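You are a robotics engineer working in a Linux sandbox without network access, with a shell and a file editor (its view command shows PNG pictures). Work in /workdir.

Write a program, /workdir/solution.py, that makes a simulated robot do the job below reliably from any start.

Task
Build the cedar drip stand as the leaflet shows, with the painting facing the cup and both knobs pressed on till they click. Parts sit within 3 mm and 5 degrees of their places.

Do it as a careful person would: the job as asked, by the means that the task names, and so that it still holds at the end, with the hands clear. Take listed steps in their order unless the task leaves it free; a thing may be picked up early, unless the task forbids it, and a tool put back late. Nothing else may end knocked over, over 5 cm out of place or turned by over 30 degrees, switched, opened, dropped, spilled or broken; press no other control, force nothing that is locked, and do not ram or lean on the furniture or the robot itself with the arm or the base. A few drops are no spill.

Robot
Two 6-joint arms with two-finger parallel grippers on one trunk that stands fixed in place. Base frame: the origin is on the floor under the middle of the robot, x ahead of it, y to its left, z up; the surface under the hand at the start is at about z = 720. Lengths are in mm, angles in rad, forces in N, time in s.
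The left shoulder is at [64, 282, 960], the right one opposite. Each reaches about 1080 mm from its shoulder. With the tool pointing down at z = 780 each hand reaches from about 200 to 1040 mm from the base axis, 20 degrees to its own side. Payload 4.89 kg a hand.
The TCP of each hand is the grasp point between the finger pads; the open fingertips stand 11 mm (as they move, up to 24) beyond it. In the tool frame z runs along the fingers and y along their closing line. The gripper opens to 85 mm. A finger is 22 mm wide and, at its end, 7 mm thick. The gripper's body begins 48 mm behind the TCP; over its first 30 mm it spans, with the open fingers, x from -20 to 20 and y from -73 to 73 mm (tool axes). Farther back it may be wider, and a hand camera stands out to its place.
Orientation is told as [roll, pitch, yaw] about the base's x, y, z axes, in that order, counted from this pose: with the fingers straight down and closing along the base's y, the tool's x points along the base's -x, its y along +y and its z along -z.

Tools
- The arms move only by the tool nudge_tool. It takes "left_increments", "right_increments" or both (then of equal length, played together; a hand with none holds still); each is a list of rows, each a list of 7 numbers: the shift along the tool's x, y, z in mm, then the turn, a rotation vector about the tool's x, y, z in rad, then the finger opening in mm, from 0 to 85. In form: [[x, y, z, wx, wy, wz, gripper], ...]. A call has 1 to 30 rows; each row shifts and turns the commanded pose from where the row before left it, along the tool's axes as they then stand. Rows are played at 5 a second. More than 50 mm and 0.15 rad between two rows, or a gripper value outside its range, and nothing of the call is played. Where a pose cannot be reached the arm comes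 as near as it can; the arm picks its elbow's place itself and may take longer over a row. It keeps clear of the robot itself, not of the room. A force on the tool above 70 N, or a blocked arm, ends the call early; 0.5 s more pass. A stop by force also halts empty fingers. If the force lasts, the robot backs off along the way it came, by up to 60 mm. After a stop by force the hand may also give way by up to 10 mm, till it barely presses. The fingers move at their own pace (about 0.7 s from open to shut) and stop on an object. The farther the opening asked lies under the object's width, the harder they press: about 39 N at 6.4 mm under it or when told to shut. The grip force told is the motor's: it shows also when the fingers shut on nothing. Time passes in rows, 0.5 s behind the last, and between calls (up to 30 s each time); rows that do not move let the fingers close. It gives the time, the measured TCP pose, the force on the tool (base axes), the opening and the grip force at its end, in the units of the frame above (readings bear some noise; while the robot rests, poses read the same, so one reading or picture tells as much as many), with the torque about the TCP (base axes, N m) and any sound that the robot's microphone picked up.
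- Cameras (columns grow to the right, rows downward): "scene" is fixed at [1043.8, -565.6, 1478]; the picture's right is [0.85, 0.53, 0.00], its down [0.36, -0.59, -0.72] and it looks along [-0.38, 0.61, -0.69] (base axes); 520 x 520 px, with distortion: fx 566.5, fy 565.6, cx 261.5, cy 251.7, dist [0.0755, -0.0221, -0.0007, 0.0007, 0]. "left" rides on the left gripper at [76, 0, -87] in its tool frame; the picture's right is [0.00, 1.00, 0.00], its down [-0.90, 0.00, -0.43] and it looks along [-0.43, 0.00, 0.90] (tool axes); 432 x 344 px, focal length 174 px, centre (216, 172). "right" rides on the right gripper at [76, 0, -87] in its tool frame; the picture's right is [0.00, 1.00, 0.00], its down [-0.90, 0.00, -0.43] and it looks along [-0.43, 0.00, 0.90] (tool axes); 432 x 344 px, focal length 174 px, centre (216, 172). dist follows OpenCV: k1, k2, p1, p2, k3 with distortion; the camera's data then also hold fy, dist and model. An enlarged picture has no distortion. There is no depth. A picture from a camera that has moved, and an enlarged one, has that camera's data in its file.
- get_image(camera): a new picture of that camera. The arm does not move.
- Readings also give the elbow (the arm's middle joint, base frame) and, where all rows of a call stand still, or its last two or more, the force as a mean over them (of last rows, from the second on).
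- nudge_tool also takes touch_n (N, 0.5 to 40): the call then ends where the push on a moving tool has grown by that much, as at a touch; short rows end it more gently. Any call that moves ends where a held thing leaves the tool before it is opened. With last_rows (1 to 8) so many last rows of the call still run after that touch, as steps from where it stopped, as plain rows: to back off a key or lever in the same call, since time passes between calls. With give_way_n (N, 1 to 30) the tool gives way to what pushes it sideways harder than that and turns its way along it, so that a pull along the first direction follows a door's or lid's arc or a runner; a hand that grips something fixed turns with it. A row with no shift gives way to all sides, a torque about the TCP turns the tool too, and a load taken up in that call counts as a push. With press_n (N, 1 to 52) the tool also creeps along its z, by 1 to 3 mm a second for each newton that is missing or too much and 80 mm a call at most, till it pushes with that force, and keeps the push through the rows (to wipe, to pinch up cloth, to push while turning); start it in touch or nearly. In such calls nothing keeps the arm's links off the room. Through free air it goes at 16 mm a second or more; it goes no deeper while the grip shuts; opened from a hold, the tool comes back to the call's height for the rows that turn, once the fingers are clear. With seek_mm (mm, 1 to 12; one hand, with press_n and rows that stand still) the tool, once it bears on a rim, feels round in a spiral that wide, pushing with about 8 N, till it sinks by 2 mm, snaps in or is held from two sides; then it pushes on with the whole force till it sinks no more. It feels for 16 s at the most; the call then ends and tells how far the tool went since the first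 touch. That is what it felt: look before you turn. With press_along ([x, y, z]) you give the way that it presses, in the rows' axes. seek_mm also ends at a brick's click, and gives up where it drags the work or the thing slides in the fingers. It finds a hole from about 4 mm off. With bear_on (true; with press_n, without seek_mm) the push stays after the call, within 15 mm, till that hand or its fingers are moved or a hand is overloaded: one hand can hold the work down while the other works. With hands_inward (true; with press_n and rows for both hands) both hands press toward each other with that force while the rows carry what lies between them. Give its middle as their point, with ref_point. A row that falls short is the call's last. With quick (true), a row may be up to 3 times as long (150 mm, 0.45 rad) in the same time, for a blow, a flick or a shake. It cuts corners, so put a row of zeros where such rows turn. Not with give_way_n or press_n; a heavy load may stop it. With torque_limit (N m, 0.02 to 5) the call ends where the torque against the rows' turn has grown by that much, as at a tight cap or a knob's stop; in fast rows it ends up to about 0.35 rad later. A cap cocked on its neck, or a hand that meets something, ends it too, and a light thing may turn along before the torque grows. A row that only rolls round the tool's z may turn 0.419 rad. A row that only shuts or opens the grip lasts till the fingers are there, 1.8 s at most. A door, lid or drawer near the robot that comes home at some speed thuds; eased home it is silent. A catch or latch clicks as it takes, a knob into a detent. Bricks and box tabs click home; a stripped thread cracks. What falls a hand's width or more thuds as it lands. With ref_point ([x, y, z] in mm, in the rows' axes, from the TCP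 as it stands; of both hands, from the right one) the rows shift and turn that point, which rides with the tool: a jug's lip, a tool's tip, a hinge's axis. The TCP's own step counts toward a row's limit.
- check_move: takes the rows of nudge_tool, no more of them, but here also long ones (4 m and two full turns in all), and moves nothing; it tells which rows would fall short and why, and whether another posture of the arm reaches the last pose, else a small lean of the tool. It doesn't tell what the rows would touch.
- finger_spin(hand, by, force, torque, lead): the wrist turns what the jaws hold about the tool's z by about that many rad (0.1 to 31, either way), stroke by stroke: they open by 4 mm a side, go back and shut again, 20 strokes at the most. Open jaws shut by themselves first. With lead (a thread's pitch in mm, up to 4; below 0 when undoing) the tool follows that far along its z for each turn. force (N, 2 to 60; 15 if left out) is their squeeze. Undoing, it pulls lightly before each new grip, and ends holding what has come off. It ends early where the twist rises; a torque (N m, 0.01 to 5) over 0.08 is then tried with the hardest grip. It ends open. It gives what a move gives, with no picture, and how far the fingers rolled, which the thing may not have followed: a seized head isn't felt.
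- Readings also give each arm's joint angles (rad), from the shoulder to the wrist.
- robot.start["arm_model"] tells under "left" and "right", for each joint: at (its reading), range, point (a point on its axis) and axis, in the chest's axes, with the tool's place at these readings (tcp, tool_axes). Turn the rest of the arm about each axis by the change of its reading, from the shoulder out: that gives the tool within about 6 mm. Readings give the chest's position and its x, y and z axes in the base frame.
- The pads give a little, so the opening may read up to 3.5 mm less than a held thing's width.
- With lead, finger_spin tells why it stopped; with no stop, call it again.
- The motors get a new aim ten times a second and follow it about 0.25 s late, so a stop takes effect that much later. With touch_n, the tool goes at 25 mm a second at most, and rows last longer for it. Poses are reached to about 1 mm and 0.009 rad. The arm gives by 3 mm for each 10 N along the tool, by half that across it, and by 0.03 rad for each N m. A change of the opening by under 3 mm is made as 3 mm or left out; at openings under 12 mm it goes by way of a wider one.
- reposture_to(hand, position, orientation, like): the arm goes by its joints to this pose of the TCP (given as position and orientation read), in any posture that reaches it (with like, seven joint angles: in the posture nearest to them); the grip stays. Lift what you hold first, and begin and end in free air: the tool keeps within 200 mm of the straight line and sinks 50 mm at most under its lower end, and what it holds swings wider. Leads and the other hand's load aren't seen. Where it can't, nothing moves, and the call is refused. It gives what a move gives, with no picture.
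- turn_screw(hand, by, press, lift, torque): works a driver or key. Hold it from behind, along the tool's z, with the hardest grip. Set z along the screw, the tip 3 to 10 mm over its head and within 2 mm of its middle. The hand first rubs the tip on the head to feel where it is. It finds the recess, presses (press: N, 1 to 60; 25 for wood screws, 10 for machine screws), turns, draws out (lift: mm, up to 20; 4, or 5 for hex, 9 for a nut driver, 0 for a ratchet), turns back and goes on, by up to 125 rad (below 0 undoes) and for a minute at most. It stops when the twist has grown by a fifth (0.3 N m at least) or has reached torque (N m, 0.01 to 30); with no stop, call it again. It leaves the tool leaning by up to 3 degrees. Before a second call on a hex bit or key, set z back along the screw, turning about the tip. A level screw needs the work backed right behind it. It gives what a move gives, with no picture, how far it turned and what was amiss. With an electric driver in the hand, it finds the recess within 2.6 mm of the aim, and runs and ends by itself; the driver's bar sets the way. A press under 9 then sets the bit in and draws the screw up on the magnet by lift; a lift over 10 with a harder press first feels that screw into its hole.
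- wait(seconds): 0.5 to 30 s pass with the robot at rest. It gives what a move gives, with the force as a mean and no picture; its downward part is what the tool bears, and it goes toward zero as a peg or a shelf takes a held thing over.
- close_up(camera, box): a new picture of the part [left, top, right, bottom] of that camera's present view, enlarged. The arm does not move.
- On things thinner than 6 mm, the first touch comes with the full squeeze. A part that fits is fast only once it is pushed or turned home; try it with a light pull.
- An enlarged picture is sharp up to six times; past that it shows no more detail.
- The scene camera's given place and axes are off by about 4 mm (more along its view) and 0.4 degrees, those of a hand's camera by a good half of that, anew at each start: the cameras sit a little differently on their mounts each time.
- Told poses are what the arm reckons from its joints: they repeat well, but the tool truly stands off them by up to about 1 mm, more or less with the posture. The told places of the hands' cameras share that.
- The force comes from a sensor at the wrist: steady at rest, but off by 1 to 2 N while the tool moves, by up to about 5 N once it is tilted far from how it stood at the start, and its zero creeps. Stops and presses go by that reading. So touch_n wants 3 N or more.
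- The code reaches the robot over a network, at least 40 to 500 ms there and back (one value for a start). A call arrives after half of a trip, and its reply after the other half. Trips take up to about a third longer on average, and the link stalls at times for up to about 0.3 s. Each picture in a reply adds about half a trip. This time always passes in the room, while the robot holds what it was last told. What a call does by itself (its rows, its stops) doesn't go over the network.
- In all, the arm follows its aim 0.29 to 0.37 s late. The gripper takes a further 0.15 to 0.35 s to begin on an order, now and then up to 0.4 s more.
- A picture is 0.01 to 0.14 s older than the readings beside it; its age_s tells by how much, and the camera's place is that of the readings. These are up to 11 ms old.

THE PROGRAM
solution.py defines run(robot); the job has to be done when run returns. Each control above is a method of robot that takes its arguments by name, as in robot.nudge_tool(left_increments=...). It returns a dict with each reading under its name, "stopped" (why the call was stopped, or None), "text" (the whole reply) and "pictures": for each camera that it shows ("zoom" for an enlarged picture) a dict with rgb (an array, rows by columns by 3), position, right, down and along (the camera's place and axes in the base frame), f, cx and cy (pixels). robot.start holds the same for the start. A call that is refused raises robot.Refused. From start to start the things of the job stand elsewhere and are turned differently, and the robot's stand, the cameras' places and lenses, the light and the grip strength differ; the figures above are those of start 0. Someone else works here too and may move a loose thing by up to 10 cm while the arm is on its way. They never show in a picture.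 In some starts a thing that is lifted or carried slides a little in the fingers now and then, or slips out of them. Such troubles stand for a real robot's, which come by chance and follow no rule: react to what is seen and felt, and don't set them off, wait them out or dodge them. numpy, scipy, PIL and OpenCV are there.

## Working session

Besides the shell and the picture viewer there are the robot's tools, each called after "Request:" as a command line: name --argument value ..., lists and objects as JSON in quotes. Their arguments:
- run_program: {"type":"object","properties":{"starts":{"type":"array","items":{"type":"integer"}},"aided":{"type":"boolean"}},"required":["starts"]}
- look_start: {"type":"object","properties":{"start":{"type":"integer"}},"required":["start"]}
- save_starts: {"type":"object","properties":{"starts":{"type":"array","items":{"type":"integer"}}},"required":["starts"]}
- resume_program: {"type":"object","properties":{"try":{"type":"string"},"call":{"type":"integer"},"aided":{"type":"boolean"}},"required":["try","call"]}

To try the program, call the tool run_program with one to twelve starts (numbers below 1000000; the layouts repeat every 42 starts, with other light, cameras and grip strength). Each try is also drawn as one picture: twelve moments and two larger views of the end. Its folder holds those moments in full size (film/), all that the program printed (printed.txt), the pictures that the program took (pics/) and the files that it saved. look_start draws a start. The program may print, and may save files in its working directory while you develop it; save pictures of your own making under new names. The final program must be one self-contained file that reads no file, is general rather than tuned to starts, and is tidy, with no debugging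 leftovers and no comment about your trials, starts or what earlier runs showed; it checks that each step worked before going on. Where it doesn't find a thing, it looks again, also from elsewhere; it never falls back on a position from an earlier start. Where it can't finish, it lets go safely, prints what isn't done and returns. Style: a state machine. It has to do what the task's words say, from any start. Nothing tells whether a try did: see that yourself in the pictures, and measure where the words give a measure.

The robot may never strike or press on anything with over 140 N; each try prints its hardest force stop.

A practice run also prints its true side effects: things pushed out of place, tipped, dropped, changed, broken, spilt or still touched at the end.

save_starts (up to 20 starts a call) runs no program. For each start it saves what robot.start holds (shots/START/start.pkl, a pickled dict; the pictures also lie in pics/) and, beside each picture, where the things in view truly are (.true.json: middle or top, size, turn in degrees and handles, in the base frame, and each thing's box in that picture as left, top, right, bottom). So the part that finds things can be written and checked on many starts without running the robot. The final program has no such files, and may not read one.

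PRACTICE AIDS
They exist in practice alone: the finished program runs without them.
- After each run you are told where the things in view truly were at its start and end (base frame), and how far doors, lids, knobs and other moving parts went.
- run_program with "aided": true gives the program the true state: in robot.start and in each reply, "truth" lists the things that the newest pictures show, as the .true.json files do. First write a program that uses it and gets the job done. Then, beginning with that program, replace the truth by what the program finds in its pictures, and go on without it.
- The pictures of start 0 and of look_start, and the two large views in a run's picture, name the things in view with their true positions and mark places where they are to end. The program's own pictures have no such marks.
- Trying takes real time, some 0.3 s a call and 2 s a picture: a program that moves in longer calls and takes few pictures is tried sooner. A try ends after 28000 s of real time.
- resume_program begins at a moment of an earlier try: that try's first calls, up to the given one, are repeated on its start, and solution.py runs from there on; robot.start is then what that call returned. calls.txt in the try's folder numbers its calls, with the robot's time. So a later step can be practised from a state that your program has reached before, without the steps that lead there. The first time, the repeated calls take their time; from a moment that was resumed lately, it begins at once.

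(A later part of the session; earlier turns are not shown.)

```bash
cd /workdir && cat src/10_geometry.py src/20_shapes.py
```

```text
"""Builds the cedar drip stand: base, posts, panel, cup, top board, knobs, sock.

Every part is found by fitting its shape to the edges in the pictures. Grasps and
paths are picked with a model of the arms and of what stands on the table. A state
machine takes the leaflet's steps in order and checks each one before the next.
Poses are 4x4 matrices in the robot's base frame; lengths are in mm.
"""
import contextlib
import itertools

import cv2
import numpy as np
from scipy import ndimage
from scipy.spatial.transform import Rotation

EX, EY, EZ = np.eye(3)
DOWN = np.diag([-1.0, 1.0, -1.0])
HANDS = ("left", "right")
RANDOM = np.random.default_rng(0)
rad = np.radians


class Setback(Exception):
    """A step did not go as it should; the state machine decides what follows."""


# ---------------------------------------------------------------- poses

def vec(*values):
    return np.array(values, float)


def unit(v):
    return v / np.maximum(np.linalg.norm(v, axis=-1, keepdims=True), 1e-9)


def turn(rotvec):
    return cv2.Rodrigues(np.asarray(rotvec, float))[0]


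def turn_of(R):
    return Rotation.from_matrix(R).as_rotvec()


def about(axis, degrees):
    return turn(axis * rad(degrees))


def pose(R=None, p=(0, 0, 0)):
    T = np.eye(4)
    if R is not None:
        T[:3, :3] = R
    T[:3, 3] = p
    return T


def at(x, y, z, yaw=0.0):
    return pose(about(EZ, yaw), (x, y, z))


def inv(T):
    return pose(T[:3, :3].T, -T[:3, :3].T @ T[:3, 3])


def apply(T, points):
    return np.asarray(points, float) @ T[:3, :3].T + T[:3, 3]


def shifted(T, by):
    return pose(T[:3, :3], T[:3, 3] + by)


def raised(T, height):
    return shifted(T, EZ * height)


def backed(T, distance):
    return shifted(T, -T[:3, 2] * distance)


def frame(z, y):
    """The rotation with this z axis whose y axis is nearest to the given one."""
    z = unit(np.asarray(z, float))
    x = unit(np.cross(y, z))
    return np.column_stack([x, np.cross(z, x), z])


def blend(A, B, share):
    R = A[:3, :3] @ turn(share * turn_of(A[:3, :3].T @ B[:3, :3]))
    return pose(R, A[:3, 3] + share * (B[:3, 3] - A[:3, 3]))


def gap(A, B):
    """Distance in mm and angle in degrees between two poses."""
    angle = np.linalg.norm(turn_of(A[:3, :3].T @ B[:3, :3]))
    return np.linalg.norm(A[:3, 3] - B[:3, 3]), np.degrees(angle)


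def yaw_of(T):
    return np.degrees(np.arctan2(T[1, 0], T[0, 0]))


def tilt_of(T):
    return np.degrees(np.arccos(np.clip(T[2, 2], -1, 1)))


def wrap(degrees):
    return (degrees + 180.0) % 360.0 - 180.0


class Solids:
    """Boxes with rounded edges; a cylinder is a box that is rounded all round."""

    def __init__(self, poses=(), halves=(), radii=()):
        self.poses = np.array(poses, float).reshape(-1, 4, 4)
        self.halves = np.array(halves, float).reshape(-1, 3)
        self.radii = np.array(radii, float).reshape(-1)

    @staticmethod
    def box(x, y, z, T=np.eye(4), radius=0.0):
        low, high = np.array([x, y, z], float).T
        return Solids([T @ pose(p=(low + high) / 2)], [abs(high - low) / 2], [radius])

    @staticmethod
    def cylinder(radius, z, T=np.eye(4)):
        return Solids.box((-radius, radius), (-radius, radius), z, T, radius)

    def __add__(self, other):
        return Solids(np.concatenate([self.poses, other.poses]),
                      np.concatenate([self.halves, other.halves]),
                      np.concatenate([self.radii, other.radii]))

    def placed(self, T):
        return Solids(T @ self.poses, self.halves, self.radii)

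    def local(self, points):
        offsets = np.einsum("bi,bij->bj", self.poses[:, :3, 3], self.poses[:, :3, :3])
        return points @ self.poses[:, :3, :3] - offsets[:, None]

    def grown(self, by):
        return Solids(self.poses, self.halves + by, self.radii + by * (self.radii > 0))

    def distances(self, points):
        """Signed distances from each solid (rows) to each point (columns)."""
        d = abs(self.local(points)) - self.halves[:, None]
        r = self.radii[:, None]
        u, v, w = d[..., 0] + r, d[..., 1] + r, d[..., 2]
        side = np.sqrt(np.maximum(u, 0) ** 2 + np.maximum(v, 0) ** 2) + np.minimum(np.maximum(u, v), 0) - r
        return np.sqrt(np.maximum(side, 0) ** 2 + np.maximum(w, 0) ** 2) + np.minimum(np.maximum(side, w), 0)

    def room(self, lining):
        """The least gap between the solids and these balls, as far as it is under 60 mm."""
        rough = self.distances(lining[::8, :3]) - lining[::8, 3]
        near = rough.min(1) < 160
        close = Solids(self.poses[near], self.halves[near], self.radii[near])
        return (close.distances(lining[:, :3]) - lining[:, 3]).min(initial=60.0)

    def hide(self, eye, points, grow=0.0):
        """Which of the points the solids hide from the eye."""
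        if not len(self.radii) or not len(points):
            return np.zeros(len(points), bool)
        start = self.local(eye[None])
        way = self.local(points) - start
        way[abs(way) < 1e-6] = 1e-6
        half = np.maximum(self.halves + grow, 0.05)[:, None]
        a, b = (-half - start) / way, (half - start) / way
        enter, leave = np.minimum(a, b).max(2), np.maximum(a, b).min(2)
        round_ = self.radii > 0
        if round_.any():
            s, w = start[round_, :, :2], way[round_, :, :2]
            ww, sw = (w * w).sum(2), (s * w).sum(2)
            room = sw * sw - ww * ((s * s).sum(2) - half[round_, :, 0] ** 2)
            root = np.sqrt(np.maximum(room, 0))
            enter[round_] = np.maximum(enter[round_], (-sw - root) / ww)
            leave[round_] = np.minimum(leave[round_], (-sw + root) / ww)
        return ((enter < leave) & (enter < 1) & (leave > 0)).any(0)


def balls(solids, size):
    """Balls (x, y, z, radius) of about this radius that line the solids."""
    found = []
    for T, half, radius in zip(solids.poses, solids.halves, solids.radii):
        r = min(size, half.min())
        ticks = [np.linspace(r - h, h - r, int(np.ceil(2 * (h - r) / (1.6 * size))) + 1) for h in half]
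        grid = np.array(list(itertools.product(*ticks)))
        grid = grid[(abs(grid) > half - r - 1e-6).any(1)]
        if radius:
            spread = np.maximum(np.hypot(grid[:, 0], grid[:, 1]), 1e-6)
            grid[:, :2] *= (abs(grid[:, :2]).max(1) / spread)[:, None]
        found.append(np.column_stack([apply(T, grid), np.full(len(grid), r)]))
    return np.concatenate(found)


def moved_balls(T, B):
    return np.column_stack([apply(T, B[:, :3]), B[:, 3]])


# ---------------------------------------------------------------- shapes

class Shape:
    """A thing's edges, for the pictures, and its solids, for occlusion and clearance.

    An edge sample holds a point, its tangent, the normal of the face that it borders
    and the direction from the edge into that face. At least the share `least` of the
    samples has to show in a picture for the thing to count as seen.
    """

    def __init__(self, material, step, least=0.42):
        self.material, self.step, self.least = material, step, least
        self.samples = np.zeros((0, 4, 3))
        self.lathes = []
        self.solids = Solids()
        self.screens = Solids()

    def add(self, points, tangents, normals, inwards):
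        parts = np.broadcast_arrays(points, tangents, normals, inwards)
        self.samples = np.concatenate([self.samples, np.stack(parts, 1)])

    def line(self, a, b, normal, inward, step=None):
        a, b = np.asarray(a, float), np.asarray(b, float)
        n = max(2, int(np.linalg.norm(b - a) / (step or self.step)))
        self.add(a + np.outer((np.arange(n) + 0.7) / (n + 0.4), b - a), unit(b - a), normal, inward)

    def face(self, corners, normal, hole=False, step=None, end_step=None):
        corners = np.asarray(corners, float)
        for a, b in zip(corners, np.roll(corners, -1, 0)):
            inward = unit(np.cross(normal, b - a))
            if (inward @ (corners.mean(0) - a) < 0) != hole:
                inward = -inward
            self.line(a, b, normal, inward, end_step if end_step and a[2] == b[2] else step)

    def rectangle(self, x, y, z, normal=EZ, **options):
        corners = [(x[0], y[0], z), (x[1], y[0], z), (x[1], y[1], z), (x[0], y[1], z)]
        self.face(corners, normal, **options)

    def block(self, x, y, z, bevel=0.0, without=(), solid=True, **options):
        """A box; `without` names faces to leave out, as (axis, side)."""
        spans = np.array([x, y, z], float) + vec(bevel, -bevel)
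        for axis, side in itertools.product(range(3), range(2)):
            if (axis, side) not in without:
                corners = np.full((4, 3), spans[axis, side])
                corners[:, (axis + 1) % 3] = spans[(axis + 1) % 3, [0, 1, 1, 0]]
                corners[:, (axis + 2) % 3] = spans[(axis + 2) % 3, [0, 0, 1, 1]]
                self.face(corners, np.eye(3)[axis] * (2 * side - 1), **options)
        if solid:
            self.solid(Solids.box(x, y, z))

    def circle(self, radius, z, normal, inward, T=np.eye(4), step=None):
        """A circle about T's z axis; normal and inward are given as (radial, axial)."""
        n = max(12, int(2 * np.pi * radius / (step or self.step)))
        angles = np.arange(n) * 2 * np.pi / n
        out = np.column_stack([np.cos(angles), np.sin(angles), np.zeros(n)]) @ T[:3, :3].T
        axis = T[:3, 2]
        self.add(T[:3, 3] + radius * out + z * axis, np.cross(axis, out),
                 unit(normal[0] * out + normal[1] * axis), unit(inward[0] * out + inward[1] * axis))

    def lathe(self, profile, T=np.eye(4), step=None):
        """A turned surface, from (radius, z) points that run upward; it shows its contour."""
        profile = np.asarray(profile, float)
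        rows = []
        for a, b in zip(profile, profile[1:]):
            n = max(1, int(round(np.linalg.norm(b - a) / (step or self.step))))
            along = unit(b - a)
            rows += [[*(a + (b - a) * (i + 0.5) / n), along[1], -along[0]] for i in range(n)]
        self.lathes.append((T, np.array(rows)))

    def solid(self, solids, screen=True):
        self.solids += solids
        if screen:
            self.screens += solids

    def join(self, other, T):
        """Add another shape's edges and solids, placed at T."""
        samples = other.samples @ T[:3, :3].T
        samples[:, 0] += T[:3, 3]
        self.samples = np.concatenate([self.samples, samples])
        self.lathes += [(T @ own, rows) for own, rows in other.lathes]
        self.solids += other.solids.placed(T)
        self.screens += other.screens.placed(T)

    def contours(self, eye):
        found = []
        for T, rows in self.lathes:
            e = apply(inv(T), eye)
            r, z, nr, nz = rows.T
            cosine = (nr * r + nz * (z - e[2])) / (nr * np.hypot(e[0], e[1]) + 1e-9)
            keep = abs(cosine) < 0.98
            for side in (1, -1):
                angle = np.arctan2(e[1], e[0]) + side * np.arccos(cosine[keep])
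                out = np.column_stack([np.cos(angle), np.sin(angle), 0 * angle])
                points = out * r[keep, None] + np.outer(z[keep], EZ)
                normals = out * nr[keep, None] + np.outer(nz[keep], EZ)
                sight = unit(e - points)
                rest = np.stack([np.cross(sight, normals), sight, -normals], 1) @ T[:3, :3].T
                found.append(np.concatenate([apply(T, points)[:, None], rest], 1))
        return found

    def outline(self, eye):
        """The edge samples that can be seen from the eye, given in the shape's own frame."""
        samples = np.concatenate([self.samples] + self.contours(eye))
        samples = samples[(unit(eye - samples[:, 0]) * samples[:, 2]).sum(1) > 0.07]
        return samples[~self.screens.hide(eye, samples[:, 0] + 0.3 * samples[:, 3], -0.8)]


POST_X, POST_Y, CUP_Y = 62.0, 20.0, -24.0
BASE_HEIGHT, RING_HEIGHT, RING_RADIUS = 20.0, 4.0, 31.0
POST_LENGTH, TENON_LENGTH, PIN_LENGTH = 160.0, 18.5, 27.0
TOP_THICKNESS, SOCK_HOLE_RADIUS = 14.0, 33.0
PANEL_HEIGHT, CUP_HEIGHT, SOCK_DEPTH = 120.0, 58.0, 78.0
KNOB_HEIGHT, BALL_RADIUS = 32.0, 11.7
TABLE, TRAY_HEIGHT, HOLDER_HEIGHT = 720.0, 8.0, 90.0
HANDLE = pose(frame(-EY, EZ), (0, 0, 7))
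SHEET = pose(about(EY, -30.0))


def make_base():
    """Origin in the middle of the top face; the mortises lie toward +y, the back."""
    s = Shape("cedar", 4.0)
    s.block((-85, 85), (-70, 70), (-BASE_HEIGHT, 0), without=[(2, 0)])
    for x in (-POST_X, POST_X):
        s.rectangle((x - 7.4, x + 7.4), (POST_Y - 12.4, POST_Y + 12.4), 0, hole=True, step=1.5)
    ring = at(0, CUP_Y, 0)
    s.circle(RING_RADIUS, RING_HEIGHT, (0, 1), (-1, 0), ring)
    s.circle(RING_RADIUS - 4.4, RING_HEIGHT, (0, 1), (1, 0), ring)
    s.solid(Solids.cylinder(RING_RADIUS, (0, RING_HEIGHT), ring), screen=False)
    return s


def make_post():
    """Origin in the middle of the lower shoulder, z up to the pin, the groove toward +x."""
    s = Shape("cedar", 5.0)
    body, tip = (0, POST_LENGTH), POST_LENGTH + PIN_LENGTH
    s.block((-12, 6), (-20, 20), body, bevel=0.3, end_step=1.5, without=[(0, 1)])
    s.block((6, 12), (-20, -4), body, bevel=0.3, end_step=1.5, without=[(0, 0)])
    s.block((6, 12), (4, 20), body, bevel=0.3, end_step=1.5, without=[(0, 0)])
    s.block((-7, 7), (-12, 12), (1.7 - TENON_LENGTH, 0), step=1.2, without=[(2, 1), (2, 0)], solid=False)
    s.rectangle((-5.3, 5.3), (-10.3, 10.3), -TENON_LENGTH, -EZ, step=1.5)
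    s.solid(Solids.box((-7, 7), (-12, 12), (-TENON_LENGTH, 0)))
    s.lathe([(5, POST_LENGTH), (5, tip - 1.7)], step=1.2)
    s.circle(3.3, tip, (0, 1), (-1, 0), step=1.2)
    s.circle(5, tip - 1.7, (1, 1), (-1, 1), step=1.2)
    s.solid(Solids.cylinder(5, (POST_LENGTH, tip)))
    return s


def make_panel():
    """Origin in the middle of the lower edge; the painting with its border faces -y."""
    s = Shape("any", 3.0, 0.55)
    s.block((-55, 55), (-3, 3), (0, PANEL_HEIGHT), bevel=0.15)
    for inset in (3.8, 5.3):
        x, low, high = 55 - inset, inset, PANEL_HEIGHT - inset
        s.face([(-x, -3, low), (x, -3, low), (x, -3, high), (-x, -3, high)], -EY, step=6.0)
    return s


def make_cup():
    """Origin in the middle of the foot."""
    s = Shape("any", 2.0, 0.65)
    s.lathe([(24.9, 3.5), (27.6, CUP_HEIGHT - 2)])
    s.circle(28.4, CUP_HEIGHT, (0.5, 1), (-1, 0))
    s.circle(25.1, CUP_HEIGHT, (0, 1), (1, 0))
    s.circle(24.7, 2.3, (1, -0.05), (0, 1))
    s.solid(Solids.cylinder(26, (0, CUP_HEIGHT / 2)) + Solids.cylinder(28, (CUP_HEIGHT / 2, CUP_HEIGHT)), False)
    return s


def make_top():
    """Origin in the middle of the underside; the pin holes lie toward +y."""
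    s = Shape("cedar", 4.0)
    z, r = (0, TOP_THICKNESS), SOCK_HOLE_RADIUS
    s.block((-85, 85), (-70, 70), z, solid=False)
    for level, up in zip(z, (-1, 1)):
        s.circle(r - 0.1, level, (0, up), (1, 0), at(0, CUP_Y, 0), 3.0)
        for x in (-POST_X, POST_X):
            s.circle(5.2, level, (0, up), (1, 0), at(x, POST_Y, 0), 1.0)
    s.solid(Solids.box((-85, -r), (-70, 70), z) + Solids.box((r, 85), (-70, 70), z)
            + Solids.box((-r, r), (CUP_Y + r, 70), z) + Solids.box((-r, r), (-70, CUP_Y - r), z))
    return s


def make_knob():
    """Origin in the mouth of the bore, z toward the ball."""
    s = Shape("dim", 1.0, 0.58)
    angles = rad(np.arange(-25, 90, 5.0))
    s.lathe([(10.9, 0), (10.9, 14)])
    s.lathe(np.column_stack([BALL_RADIUS * np.cos(angles), KNOB_HEIGHT + BALL_RADIUS * (np.sin(angles) - 1)]))
    s.circle(10.9, 0, (1, 0), (0, 1))
    s.circle(10.9, 0, (0, -1), (-1, 0))
    s.circle(4.9, 0, (0, -1), (1, 0))
    s.circle(10.9, 14, (1, 0), (0, -1), step=1.5)
    s.solid(Solids.cylinder(12, (0, KNOB_HEIGHT)), screen=False)
    s.screens += Solids.cylinder(11, (0, 25))
    return s


def make_sock():
    """Origin under the middle of the ring, the handle toward -y."""
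    s = Shape("any", 2.0, 0.5)
    s.circle(28, 4.2, (0, 1), (1, 0))
    s.circle(37.9, 3.2, (1, 1), (-1, 0))
    s.lathe([(7, 50), (7, 85)], HANDLE, 0.8)
    s.circle(6, 88.3, (1, 0), (0, -1), HANDLE, 1.0)
    s.solid(Solids.cylinder(38, (0, 6)) + Solids.cylinder(7, (46, 88), HANDLE)
            + Solids.cylinder(30, (-30, 0)) + Solids.cylinder(23, (-SOCK_DEPTH, -30)), screen=False)
    return s


def make_tray():
    """Origin in the middle of the top face; the lip is at the -x end."""
    s = Shape("grey", 8.0, 0.35)
    s.block((-155, 155), (-120, 120), (-TRAY_HEIGHT, 0), without=[(2, 0), (0, 0)])
    s.block((-155, -147), (-120, 120), (0, 22), without=[(2, 0)])
    return s


def make_leaflet():
    """Origin in the middle of the sheet's foot; it faces +x and leans back on its prop."""
    s = Shape("any", 8.0)
    s.face(apply(SHEET, [(0, -210, 0), (0, 210, 0), (0, 210, 302), (0, -210, 302)]), SHEET[:3, 0])
    s.solid(Solids.box((-4, 0), (-210, 210), (0, 304), SHEET))
    s.solid(Solids.box((-195, -70), (-210, 210), (0, 130)), screen=False)
    return s


def make_bowl():
    """The white collecting cup, which is only to be kept clear of."""
    s = Shape("any", 4.0, 0.55)
    s.circle(50, 50, (0, 1), (-1, 0))
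    s.solid(Solids.cylinder(52, (0, 50)))
    return s


BASE, POST, PANEL, CUP = make_base(), make_post(), make_panel(), make_cup()
TOP, KNOB, SOCK = make_top(), make_knob(), make_sock()
TRAY, LEAFLET, BOWL = make_tray(), make_leaflet(), make_bowl()
```

```bash
cd /workdir && cat src/30_vision.py
```

```text
# ---------------------------------------------------------------- pictures

EDGE_WEIGHTS = vec(1.0, 1.2, 0.5)


def ramp(x, low, high):
    return np.clip((x - low) / (high - low), 0, 1)


class View:
    """One undistorted picture with its camera's pose and what hides things from it."""

    def __init__(self, picture, tint=(0.0, 0.0)):
        self.T = pose(frame(picture["along"], picture["down"]), picture["position"])
        self.f, self.centre = picture["f"], vec(picture["cx"], picture["cy"])
        self.rgb = np.asarray(picture["rgb"], np.float32)
        self.size = vec(self.rgb.shape[1], self.rgb.shape[0])
        self.screens = Solids()
        smooth = cv2.GaussianBlur(self.rgb, (0, 0), 0.8)
        r, g, b = np.log(smooth + 6).transpose(2, 0, 1)
        self.light = smooth.mean(2)
        self.warmth, self.yellow = r - g, g - b
        self.balance(tint)
        layers = np.dstack([np.log(self.light + 15), self.redness, self.warmth])
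        slope = np.sqrt(sum(g ** 2 for g in np.gradient(layers, axis=(0, 1))) @ EDGE_WEIGHTS / 2)
        self.grain = np.minimum(cv2.medianBlur(np.uint8(np.minimum(slope * 2000, 255)), 17) / np.float32(2000), 0.035)

    def balance(self, tint):
        """Take a colour cast out."""
        self.warmth, self.yellow = self.warmth - float(tint[0]), self.yellow - float(tint[1])
        self.redness = self.warmth - 0.8 * self.yellow
        self.masks = {}

    @property
    def eye(self):
        return self.T[:3, 3]

    def project(self, points):
        """Pixels and depths of points."""
        local = apply(inv(self.T), points)
        depth = np.maximum(local[..., 2], 1.0)
        return self.centre - 0.5 + self.f * local[..., :2] / depth[..., None], depth

    def rays(self, pixels):
        flat = (np.asarray(pixels, float) + 0.5 - self.centre) / self.f
        return unit(np.concatenate([flat, np.ones_like(flat[..., :1])], -1)) @ self.T[:3, :3].T

    def on_level(self, pixels, z):
        rays = self.rays(pixels)
        return self.eye + rays * ((z - self.eye[2]) / np.minimum(rays[..., 2:], -1e-3))

    def shows(self, points, margin=4, grow=2.0):
        pixels, depth = self.project(points)
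        inside = ((pixels > margin) & (pixels < self.size - 1 - margin)).all(1) & (depth > 30)
        inside[inside] = ~self.screens.hide(self.eye, points[inside], grow)
        return inside

    def material(self, name):
        """How much each pixel looks like the material, from 0 to 1."""
        if name not in self.masks:
            if name == "cedar":
                mask = ramp(self.redness, 0.07, 0.17) * ramp(self.warmth, 0.3, 0.42)
            elif name == "dark":
                mask = ramp(self.redness, 0.03, 0.13) * ramp(self.light, 125, 85)
            elif name == "dim":
                mask = np.maximum(self.material("dark"), ramp(self.light, 55, 40))
            elif name == "grey":
                mask = ramp(self.warmth + self.yellow, 0.85, 0.68) * ramp(self.light, 25, 45)
            elif name == "enamel":
                mask = 0.7 * ramp(self.warmth + self.yellow, 0.25, -0.1) + 0.3 * ramp(self.yellow, 0.45, 0.33)
            elif name == "wood":
                mask = ramp(self.yellow, 0.3, 0.4) * ramp(self.redness, 0.16, 0.1)
            else:
                mask = np.ones_like(self.light)
            self.masks[name] = mask.astype(np.float32)
        return self.masks[name]


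def sample(image, pixels):
    """The image's values at an array of pixels with two leading axes."""
    pixels = pixels.astype(np.float32)
    return cv2.remap(image, pixels[..., 0], pixels[..., 1], cv2.INTER_LINEAR, borderMode=cv2.BORDER_REPLICATE)


class Traces:
    """A view's edge strength along the normals of a shape's edges, around one pose."""

    def __init__(self, shape, T, view, reach, pivot, screens):
        samples = shape.outline(apply(inv(T), view.eye))
        points = apply(T, samples[:, 0])
        keep = view.shows(points) & ~screens.hide(view.eye, points, -0.8)
        self.samples, points = samples[keep], points[keep]
        self.count = len(points)
        if self.count < 4:
            self.count = 0
            return
        tangents, inwards = (self.samples[:, k] @ T[:3, :3].T for k in (1, 3))
        pixels, depth = view.project(points)
        along = unit(view.project(points + 0.1 * tangents)[0] - pixels)
        across = along[:, ::-1] * vec(1, -1)
        into = view.project(points + 0.1 * inwards)[0] - pixels
        across *= np.where((across * into).sum(1) < 0, -1, 1)[:, None]
        self.pixels, self.across, self.scale = pixels, across, view.f / depth
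        pull = np.column_stack([across, -((pixels + 0.5 - view.centre) * across).sum(1) / view.f])
        pull = pull @ inv(view.T)[:3, :3] @ T[:3, :3] * self.scale[:, None]
        self.slopes = np.hstack([pull, np.cross(self.samples[:, 0] - pivot, pull)])
        self.half = int(np.clip(reach * np.median(self.scale), 3, 60)) + 4
        steps = np.arange(-self.half, self.half + 1.0)
        grid = pixels[:, None] + across[:, None] * steps[:, None]
        layers = np.dstack([view.light, view.redness, view.warmth, view.material(shape.material)])
        trace = sum(sample(layers, grid + k * along[:, None]) for k in (-1.5, 0, 1.5)) / 3
        change = np.gradient(trace[..., :3], axis=1)
        change[..., 0] /= ndimage.uniform_filter1d(trace[..., 0], 9, axis=1) + 15
        self.strength = np.sqrt(change ** 2 @ EDGE_WEIGHTS)
        inside = np.maximum(np.roll(trace[..., 3], -2, 1), np.roll(trace[..., 3], -3, 1))
        peak = (self.strength >= np.roll(self.strength, 1, 1)) & (self.strength > np.roll(self.strength, -1, 1))
        peak[:, :2] = peak[:, -3:] = False
        self.peaks = peak * ramp(self.strength - 1.2 * sample(view.grain, grid), 0.003, 0.025) * (0.15 + 0.85 * inside)
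        self.peaks *= 0.7 + 0.3 * ramp(self.strength, 0.03, 0.12)
        before, after = np.roll(self.strength, 1, 1), np.roll(self.strength, -1, 1)
        bend = np.minimum(before + after - 2 * self.strength, -1e-6)
        self.places = steps + np.clip(0.5 * (before - after) / bend, -0.5, 0.5)

    def support(self, moves, width):
        """For each small move of the shape, how much edge lies under its samples."""
        steps = np.arange(-self.half, self.half + 1.0)
        field = np.zeros_like(self.peaks)
        spread = max(width * np.median(self.scale), 0.8)
        for k in range(-int(2 * spread), int(2 * spread) + 1):
            near = abs(steps - k) <= self.half
            field = np.maximum(field, np.roll(self.peaks, k, 1) * near * np.exp(-0.5 * (k / spread) ** 2))
        index = np.clip(np.rint(moves @ self.slopes.T).astype(int) + self.half, 0, 2 * self.half)
        return field[np.arange(self.count), index].sum(1)

    def match(self, move, width):
        """For each sample the offset of its likeliest edge, in pixels, and a weight."""
        spread = np.maximum(width * self.scale, 0.9)[:, None]
        miss = (self.places - (self.slopes @ move)[:, None]) / spread
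        weights = self.peaks / (1 + miss ** 2) ** 2
        best = np.arange(self.count), weights.argmax(1)
        return self.places[best], weights[best]


class Fit:
    """A fitted pose, with the share and the number of edge samples that agree."""

    def __init__(self, T, share=0.0, count=0, least=1.0):
        self.T, self.share, self.count = T, share, count
        self.good = share >= least and count >= 20

    def worth(self):
        """Agreeing samples less those that disagree, to choose between fits."""
        return self.count * (self.share - 0.38)


def nudged(T, move, pivot):
    R = turn(move[3:])
    return T @ pose(R, move[:3] + pivot - R @ pivot)


def fit(shape, T, views, shift, angle, screens=Solids(), pivot=None, tries=1200):
    """Fit the shape's pose to the views, starting from T.

    `shift` (mm) and `angle` (degrees) tell how far off T may be along and about the
    shape's own axes; a 3x3 `shift` or `angle` gives other axes as its columns.
    """
    centres = shape.solids.poses[:, :3, 3]
    pivot = centres[0] if pivot is None else np.asarray(pivot, float)
    basis = np.zeros((6, 6))
    for k, spread in ((0, shift), (3, rad(angle))):
        basis[k:k + 3, k:k + 3] = spread if np.ndim(spread) == 2 else np.eye(3) * spread
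    extent = np.linalg.norm(shape.samples[:, 0] - pivot, axis=1).max()
    reach = 1.3 * np.hypot(np.linalg.norm(basis[:3], axis=0).max(),
                           extent * np.linalg.norm(basis[3:], axis=0).max())
    state, result = np.zeros(6), Fit(T)
    for stage, width in enumerate((max(reach / 6, 0.5), max(reach / 14, 0.35), 0.3, 0.2)):
        now = nudged(T, basis @ state, pivot)
        traces = [Traces(shape, now, v, max(reach / 3 ** stage, 1.5), pivot, screens) for v in views]
        traces = [t for t in traces if t.count]
        if not traces:
            return Fit(T)
        step = np.zeros(6)
        if stage < 2 and tries:
            for scatter in (0.55 / 3 ** stage, 0.2 / 3 ** stage):
                steps = step + RANDOM.normal(size=(tries, 6)) * scatter * RANDOM.uniform(0.2, 1.2, (tries, 1))
                steps[0] = step
                score = sum(t.support(steps @ basis.T, width) for t in traces)
                step = steps[np.argmax(score * (1 - 0.02 * ((state + steps) ** 2).sum(1)))]
        for _ in range(8):
            A, b = np.eye(6) * 4.0, -4.0 * state
            for t in traces:
                offsets, weights = t.match(basis @ step, width)
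                J = t.slopes @ basis
                weights = weights / (1.0 + (0.5 * t.scale) ** 2)
                A, b = A + J.T @ (J * weights[:, None]), b + J.T @ (weights * offsets)
            step = np.linalg.solve(A, b)
        state = state + step
        agreement = np.concatenate([t.match(basis @ step, 0.6)[1] for t in traces])
        share = np.minimum(agreement / 0.5, 1).mean()
        result = Fit(nudged(T, basis @ state, pivot), share, len(agreement), shape.least)
    return result


class Subject:
    """A shape in the pose where it is thought to be, with all else that may hide it."""

    def __init__(self, shape, T, screens):
        self.shape, self.T, self.screens = shape, T, screens

    def visible(self, eye, centre, radius):
        """The points of its edges, around the centre, that show from the eye."""
        points = apply(self.T, self.shape.outline(apply(inv(self.T), eye))[:, 0])
        points = points[np.linalg.norm(points - centre, axis=1) < radius]
        return points[~self.screens.hide(eye, points, -0.8)]

    def fit(self, views, shift, angle, pivot, starts=None):
        """The fit, from one or several starting poses, that explains the most of what is seen."""
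        fits = [fit(self.shape, T, views, shift, angle, self.screens, pivot, 800) for T in starts or [self.T]]
        fits = sorted(fits, key=lambda f: -f.worth())[:5]
        if starts:
            fits = [fit(self.shape, f.T, views, np.multiply(shift, 0.3), np.multiply(angle, 0.3), self.screens, pivot, 400)
                    for f in fits]
        return max(fits, key=Fit.worth)


CELL = 4.0
GRID = np.stack(np.meshgrid(np.arange(300, 1164, CELL), np.arange(-760, 704, CELL)), -1)
CELLS = GRID.reshape(-1, 2)


def colour_cast(views):
    """How far the table's wood is off its true colour in these views."""
    points = np.insert(GRID[60:-60:3, 40:160:3].reshape(-1, 2), 2, TABLE, 1)
    colours = np.vstack([sample(np.dstack([v.warmth, v.yellow, v.material("wood")]),
                                v.project(points[v.shows(points)])[0][None])[0] for v in views])
    wood = colours[colours[:, 2] > 0.5, :2]
    return np.median(wood, 0) - vec(0.44, 0.54) if len(wood) > 100 else np.zeros(2)


def level_map(views, material, z, screens=Solids()):
    """For each cell of the grid at this height, how well all views agree on the material."""
    points = np.insert(GRID, 2, z, -1)
    coarse = points[::2, ::2].reshape(-1, 3)
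    total, count = np.zeros(GRID.shape[:2]), np.zeros(GRID.shape[:2])
    for view in views:
        seen = view.shows(coarse)
        seen[seen] = ~screens.hide(view.eye, coarse[seen])
        seen = seen.reshape(len(GRID) // 2, -1).repeat(2, 0).repeat(2, 1)
        total += seen * np.log(sample(view.material(material), view.project(points)[0]) + 0.08)
        count += seen
    return np.where(count > 0, np.exp(total / np.maximum(count, 1)) - 0.08, 0).astype(np.float32)


def footprints(field, solids, rest, yaws, region, count):
    """The best (score, pose) at which the solids, lying as `rest`, match a level map."""
    lying = solids.placed(rest)
    half = int((np.hypot(*lying.poses[:, :2, 3].T) + np.linalg.norm(lying.halves, axis=1)).max() / CELL) + 4
    ticks = np.arange(-half, half + 1) * CELL
    points = np.insert(np.stack(np.meshgrid(ticks, ticks), -1).reshape(-1, 2), 2, 0.0, 1)
    inside = lying.hide(vec(0, 0, 1e5), points).reshape(len(ticks), -1)
    around = ndimage.binary_dilation(inside, iterations=4) & ~ndimage.binary_dilation(inside)
    kernel = (inside / inside.sum() - around / around.sum()).astype(np.float32)
    turned = [cv2.warpAffine(kernel, cv2.getRotationMatrix2D((half, half), -yaw, 1), kernel.shape) for yaw in yaws]
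    scores = np.array([cv2.filter2D(field, -1, k) * region for k in turned])
    highest = np.array([cv2.dilate(layer, np.ones((7, 7))) for layer in scores])
    highest = np.maximum(highest, np.maximum(np.roll(highest, 1, 0), np.roll(highest, -1, 0)))
    peaks = np.argwhere((scores == highest) & (scores > 0.08))
    peaks = peaks[np.argsort(-scores[tuple(peaks.T)])[:count]]
    return [(scores[k, i, j], at(*GRID[i, j], 0, yaws[k]) @ rest) for k, i, j in peaks]


def blobs(field, inner, outer, region, count):
    """The best (score, place) at which a level map has a round patch with nothing like it around."""
    ticks = np.arange(-outer - 12, outer + 13, CELL)
    offsets = ticks + 1j * ticks[:, None]
    ring = (abs(offsets) >= outer) & (abs(offsets) <= outer + 12)
    masks = [abs(offsets) <= inner] + [ring & (np.angle(offsets, True) % 360 // 60 == k) for k in range(6)]
    inside, *around = (cv2.filter2D(field, -1, np.float32(mask / mask.sum())) for mask in masks)
    scores = (inside - 0.6 * np.mean(around, 0) - 0.4 * np.max(around, 0)) * region
    peaks = np.argwhere((scores == cv2.dilate(scores, np.ones((7, 7)))) & (scores > 0.05))
    return [(scores[i, j], GRID[i, j]) for i, j in sorted(peaks, key=lambda peak: -scores[tuple(peak)])[:count]]


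def thickest(views, material, near):
    """The point, close to the given one, around which the views show the most of the material."""
    offsets = np.array(list(itertools.product(np.arange(-15, 16, 1.5), repeat=3)))
    score = -(offsets ** 2).sum(1) / 4000
    for view in views:
        blurred = cv2.GaussianBlur(view.material(material), (0, 0), 7 * view.f / view.project(near)[1])
        score = score + sample(blurred, view.project(near + offsets)[0][None])[0]
    return near + offsets[score.argmax()]
```

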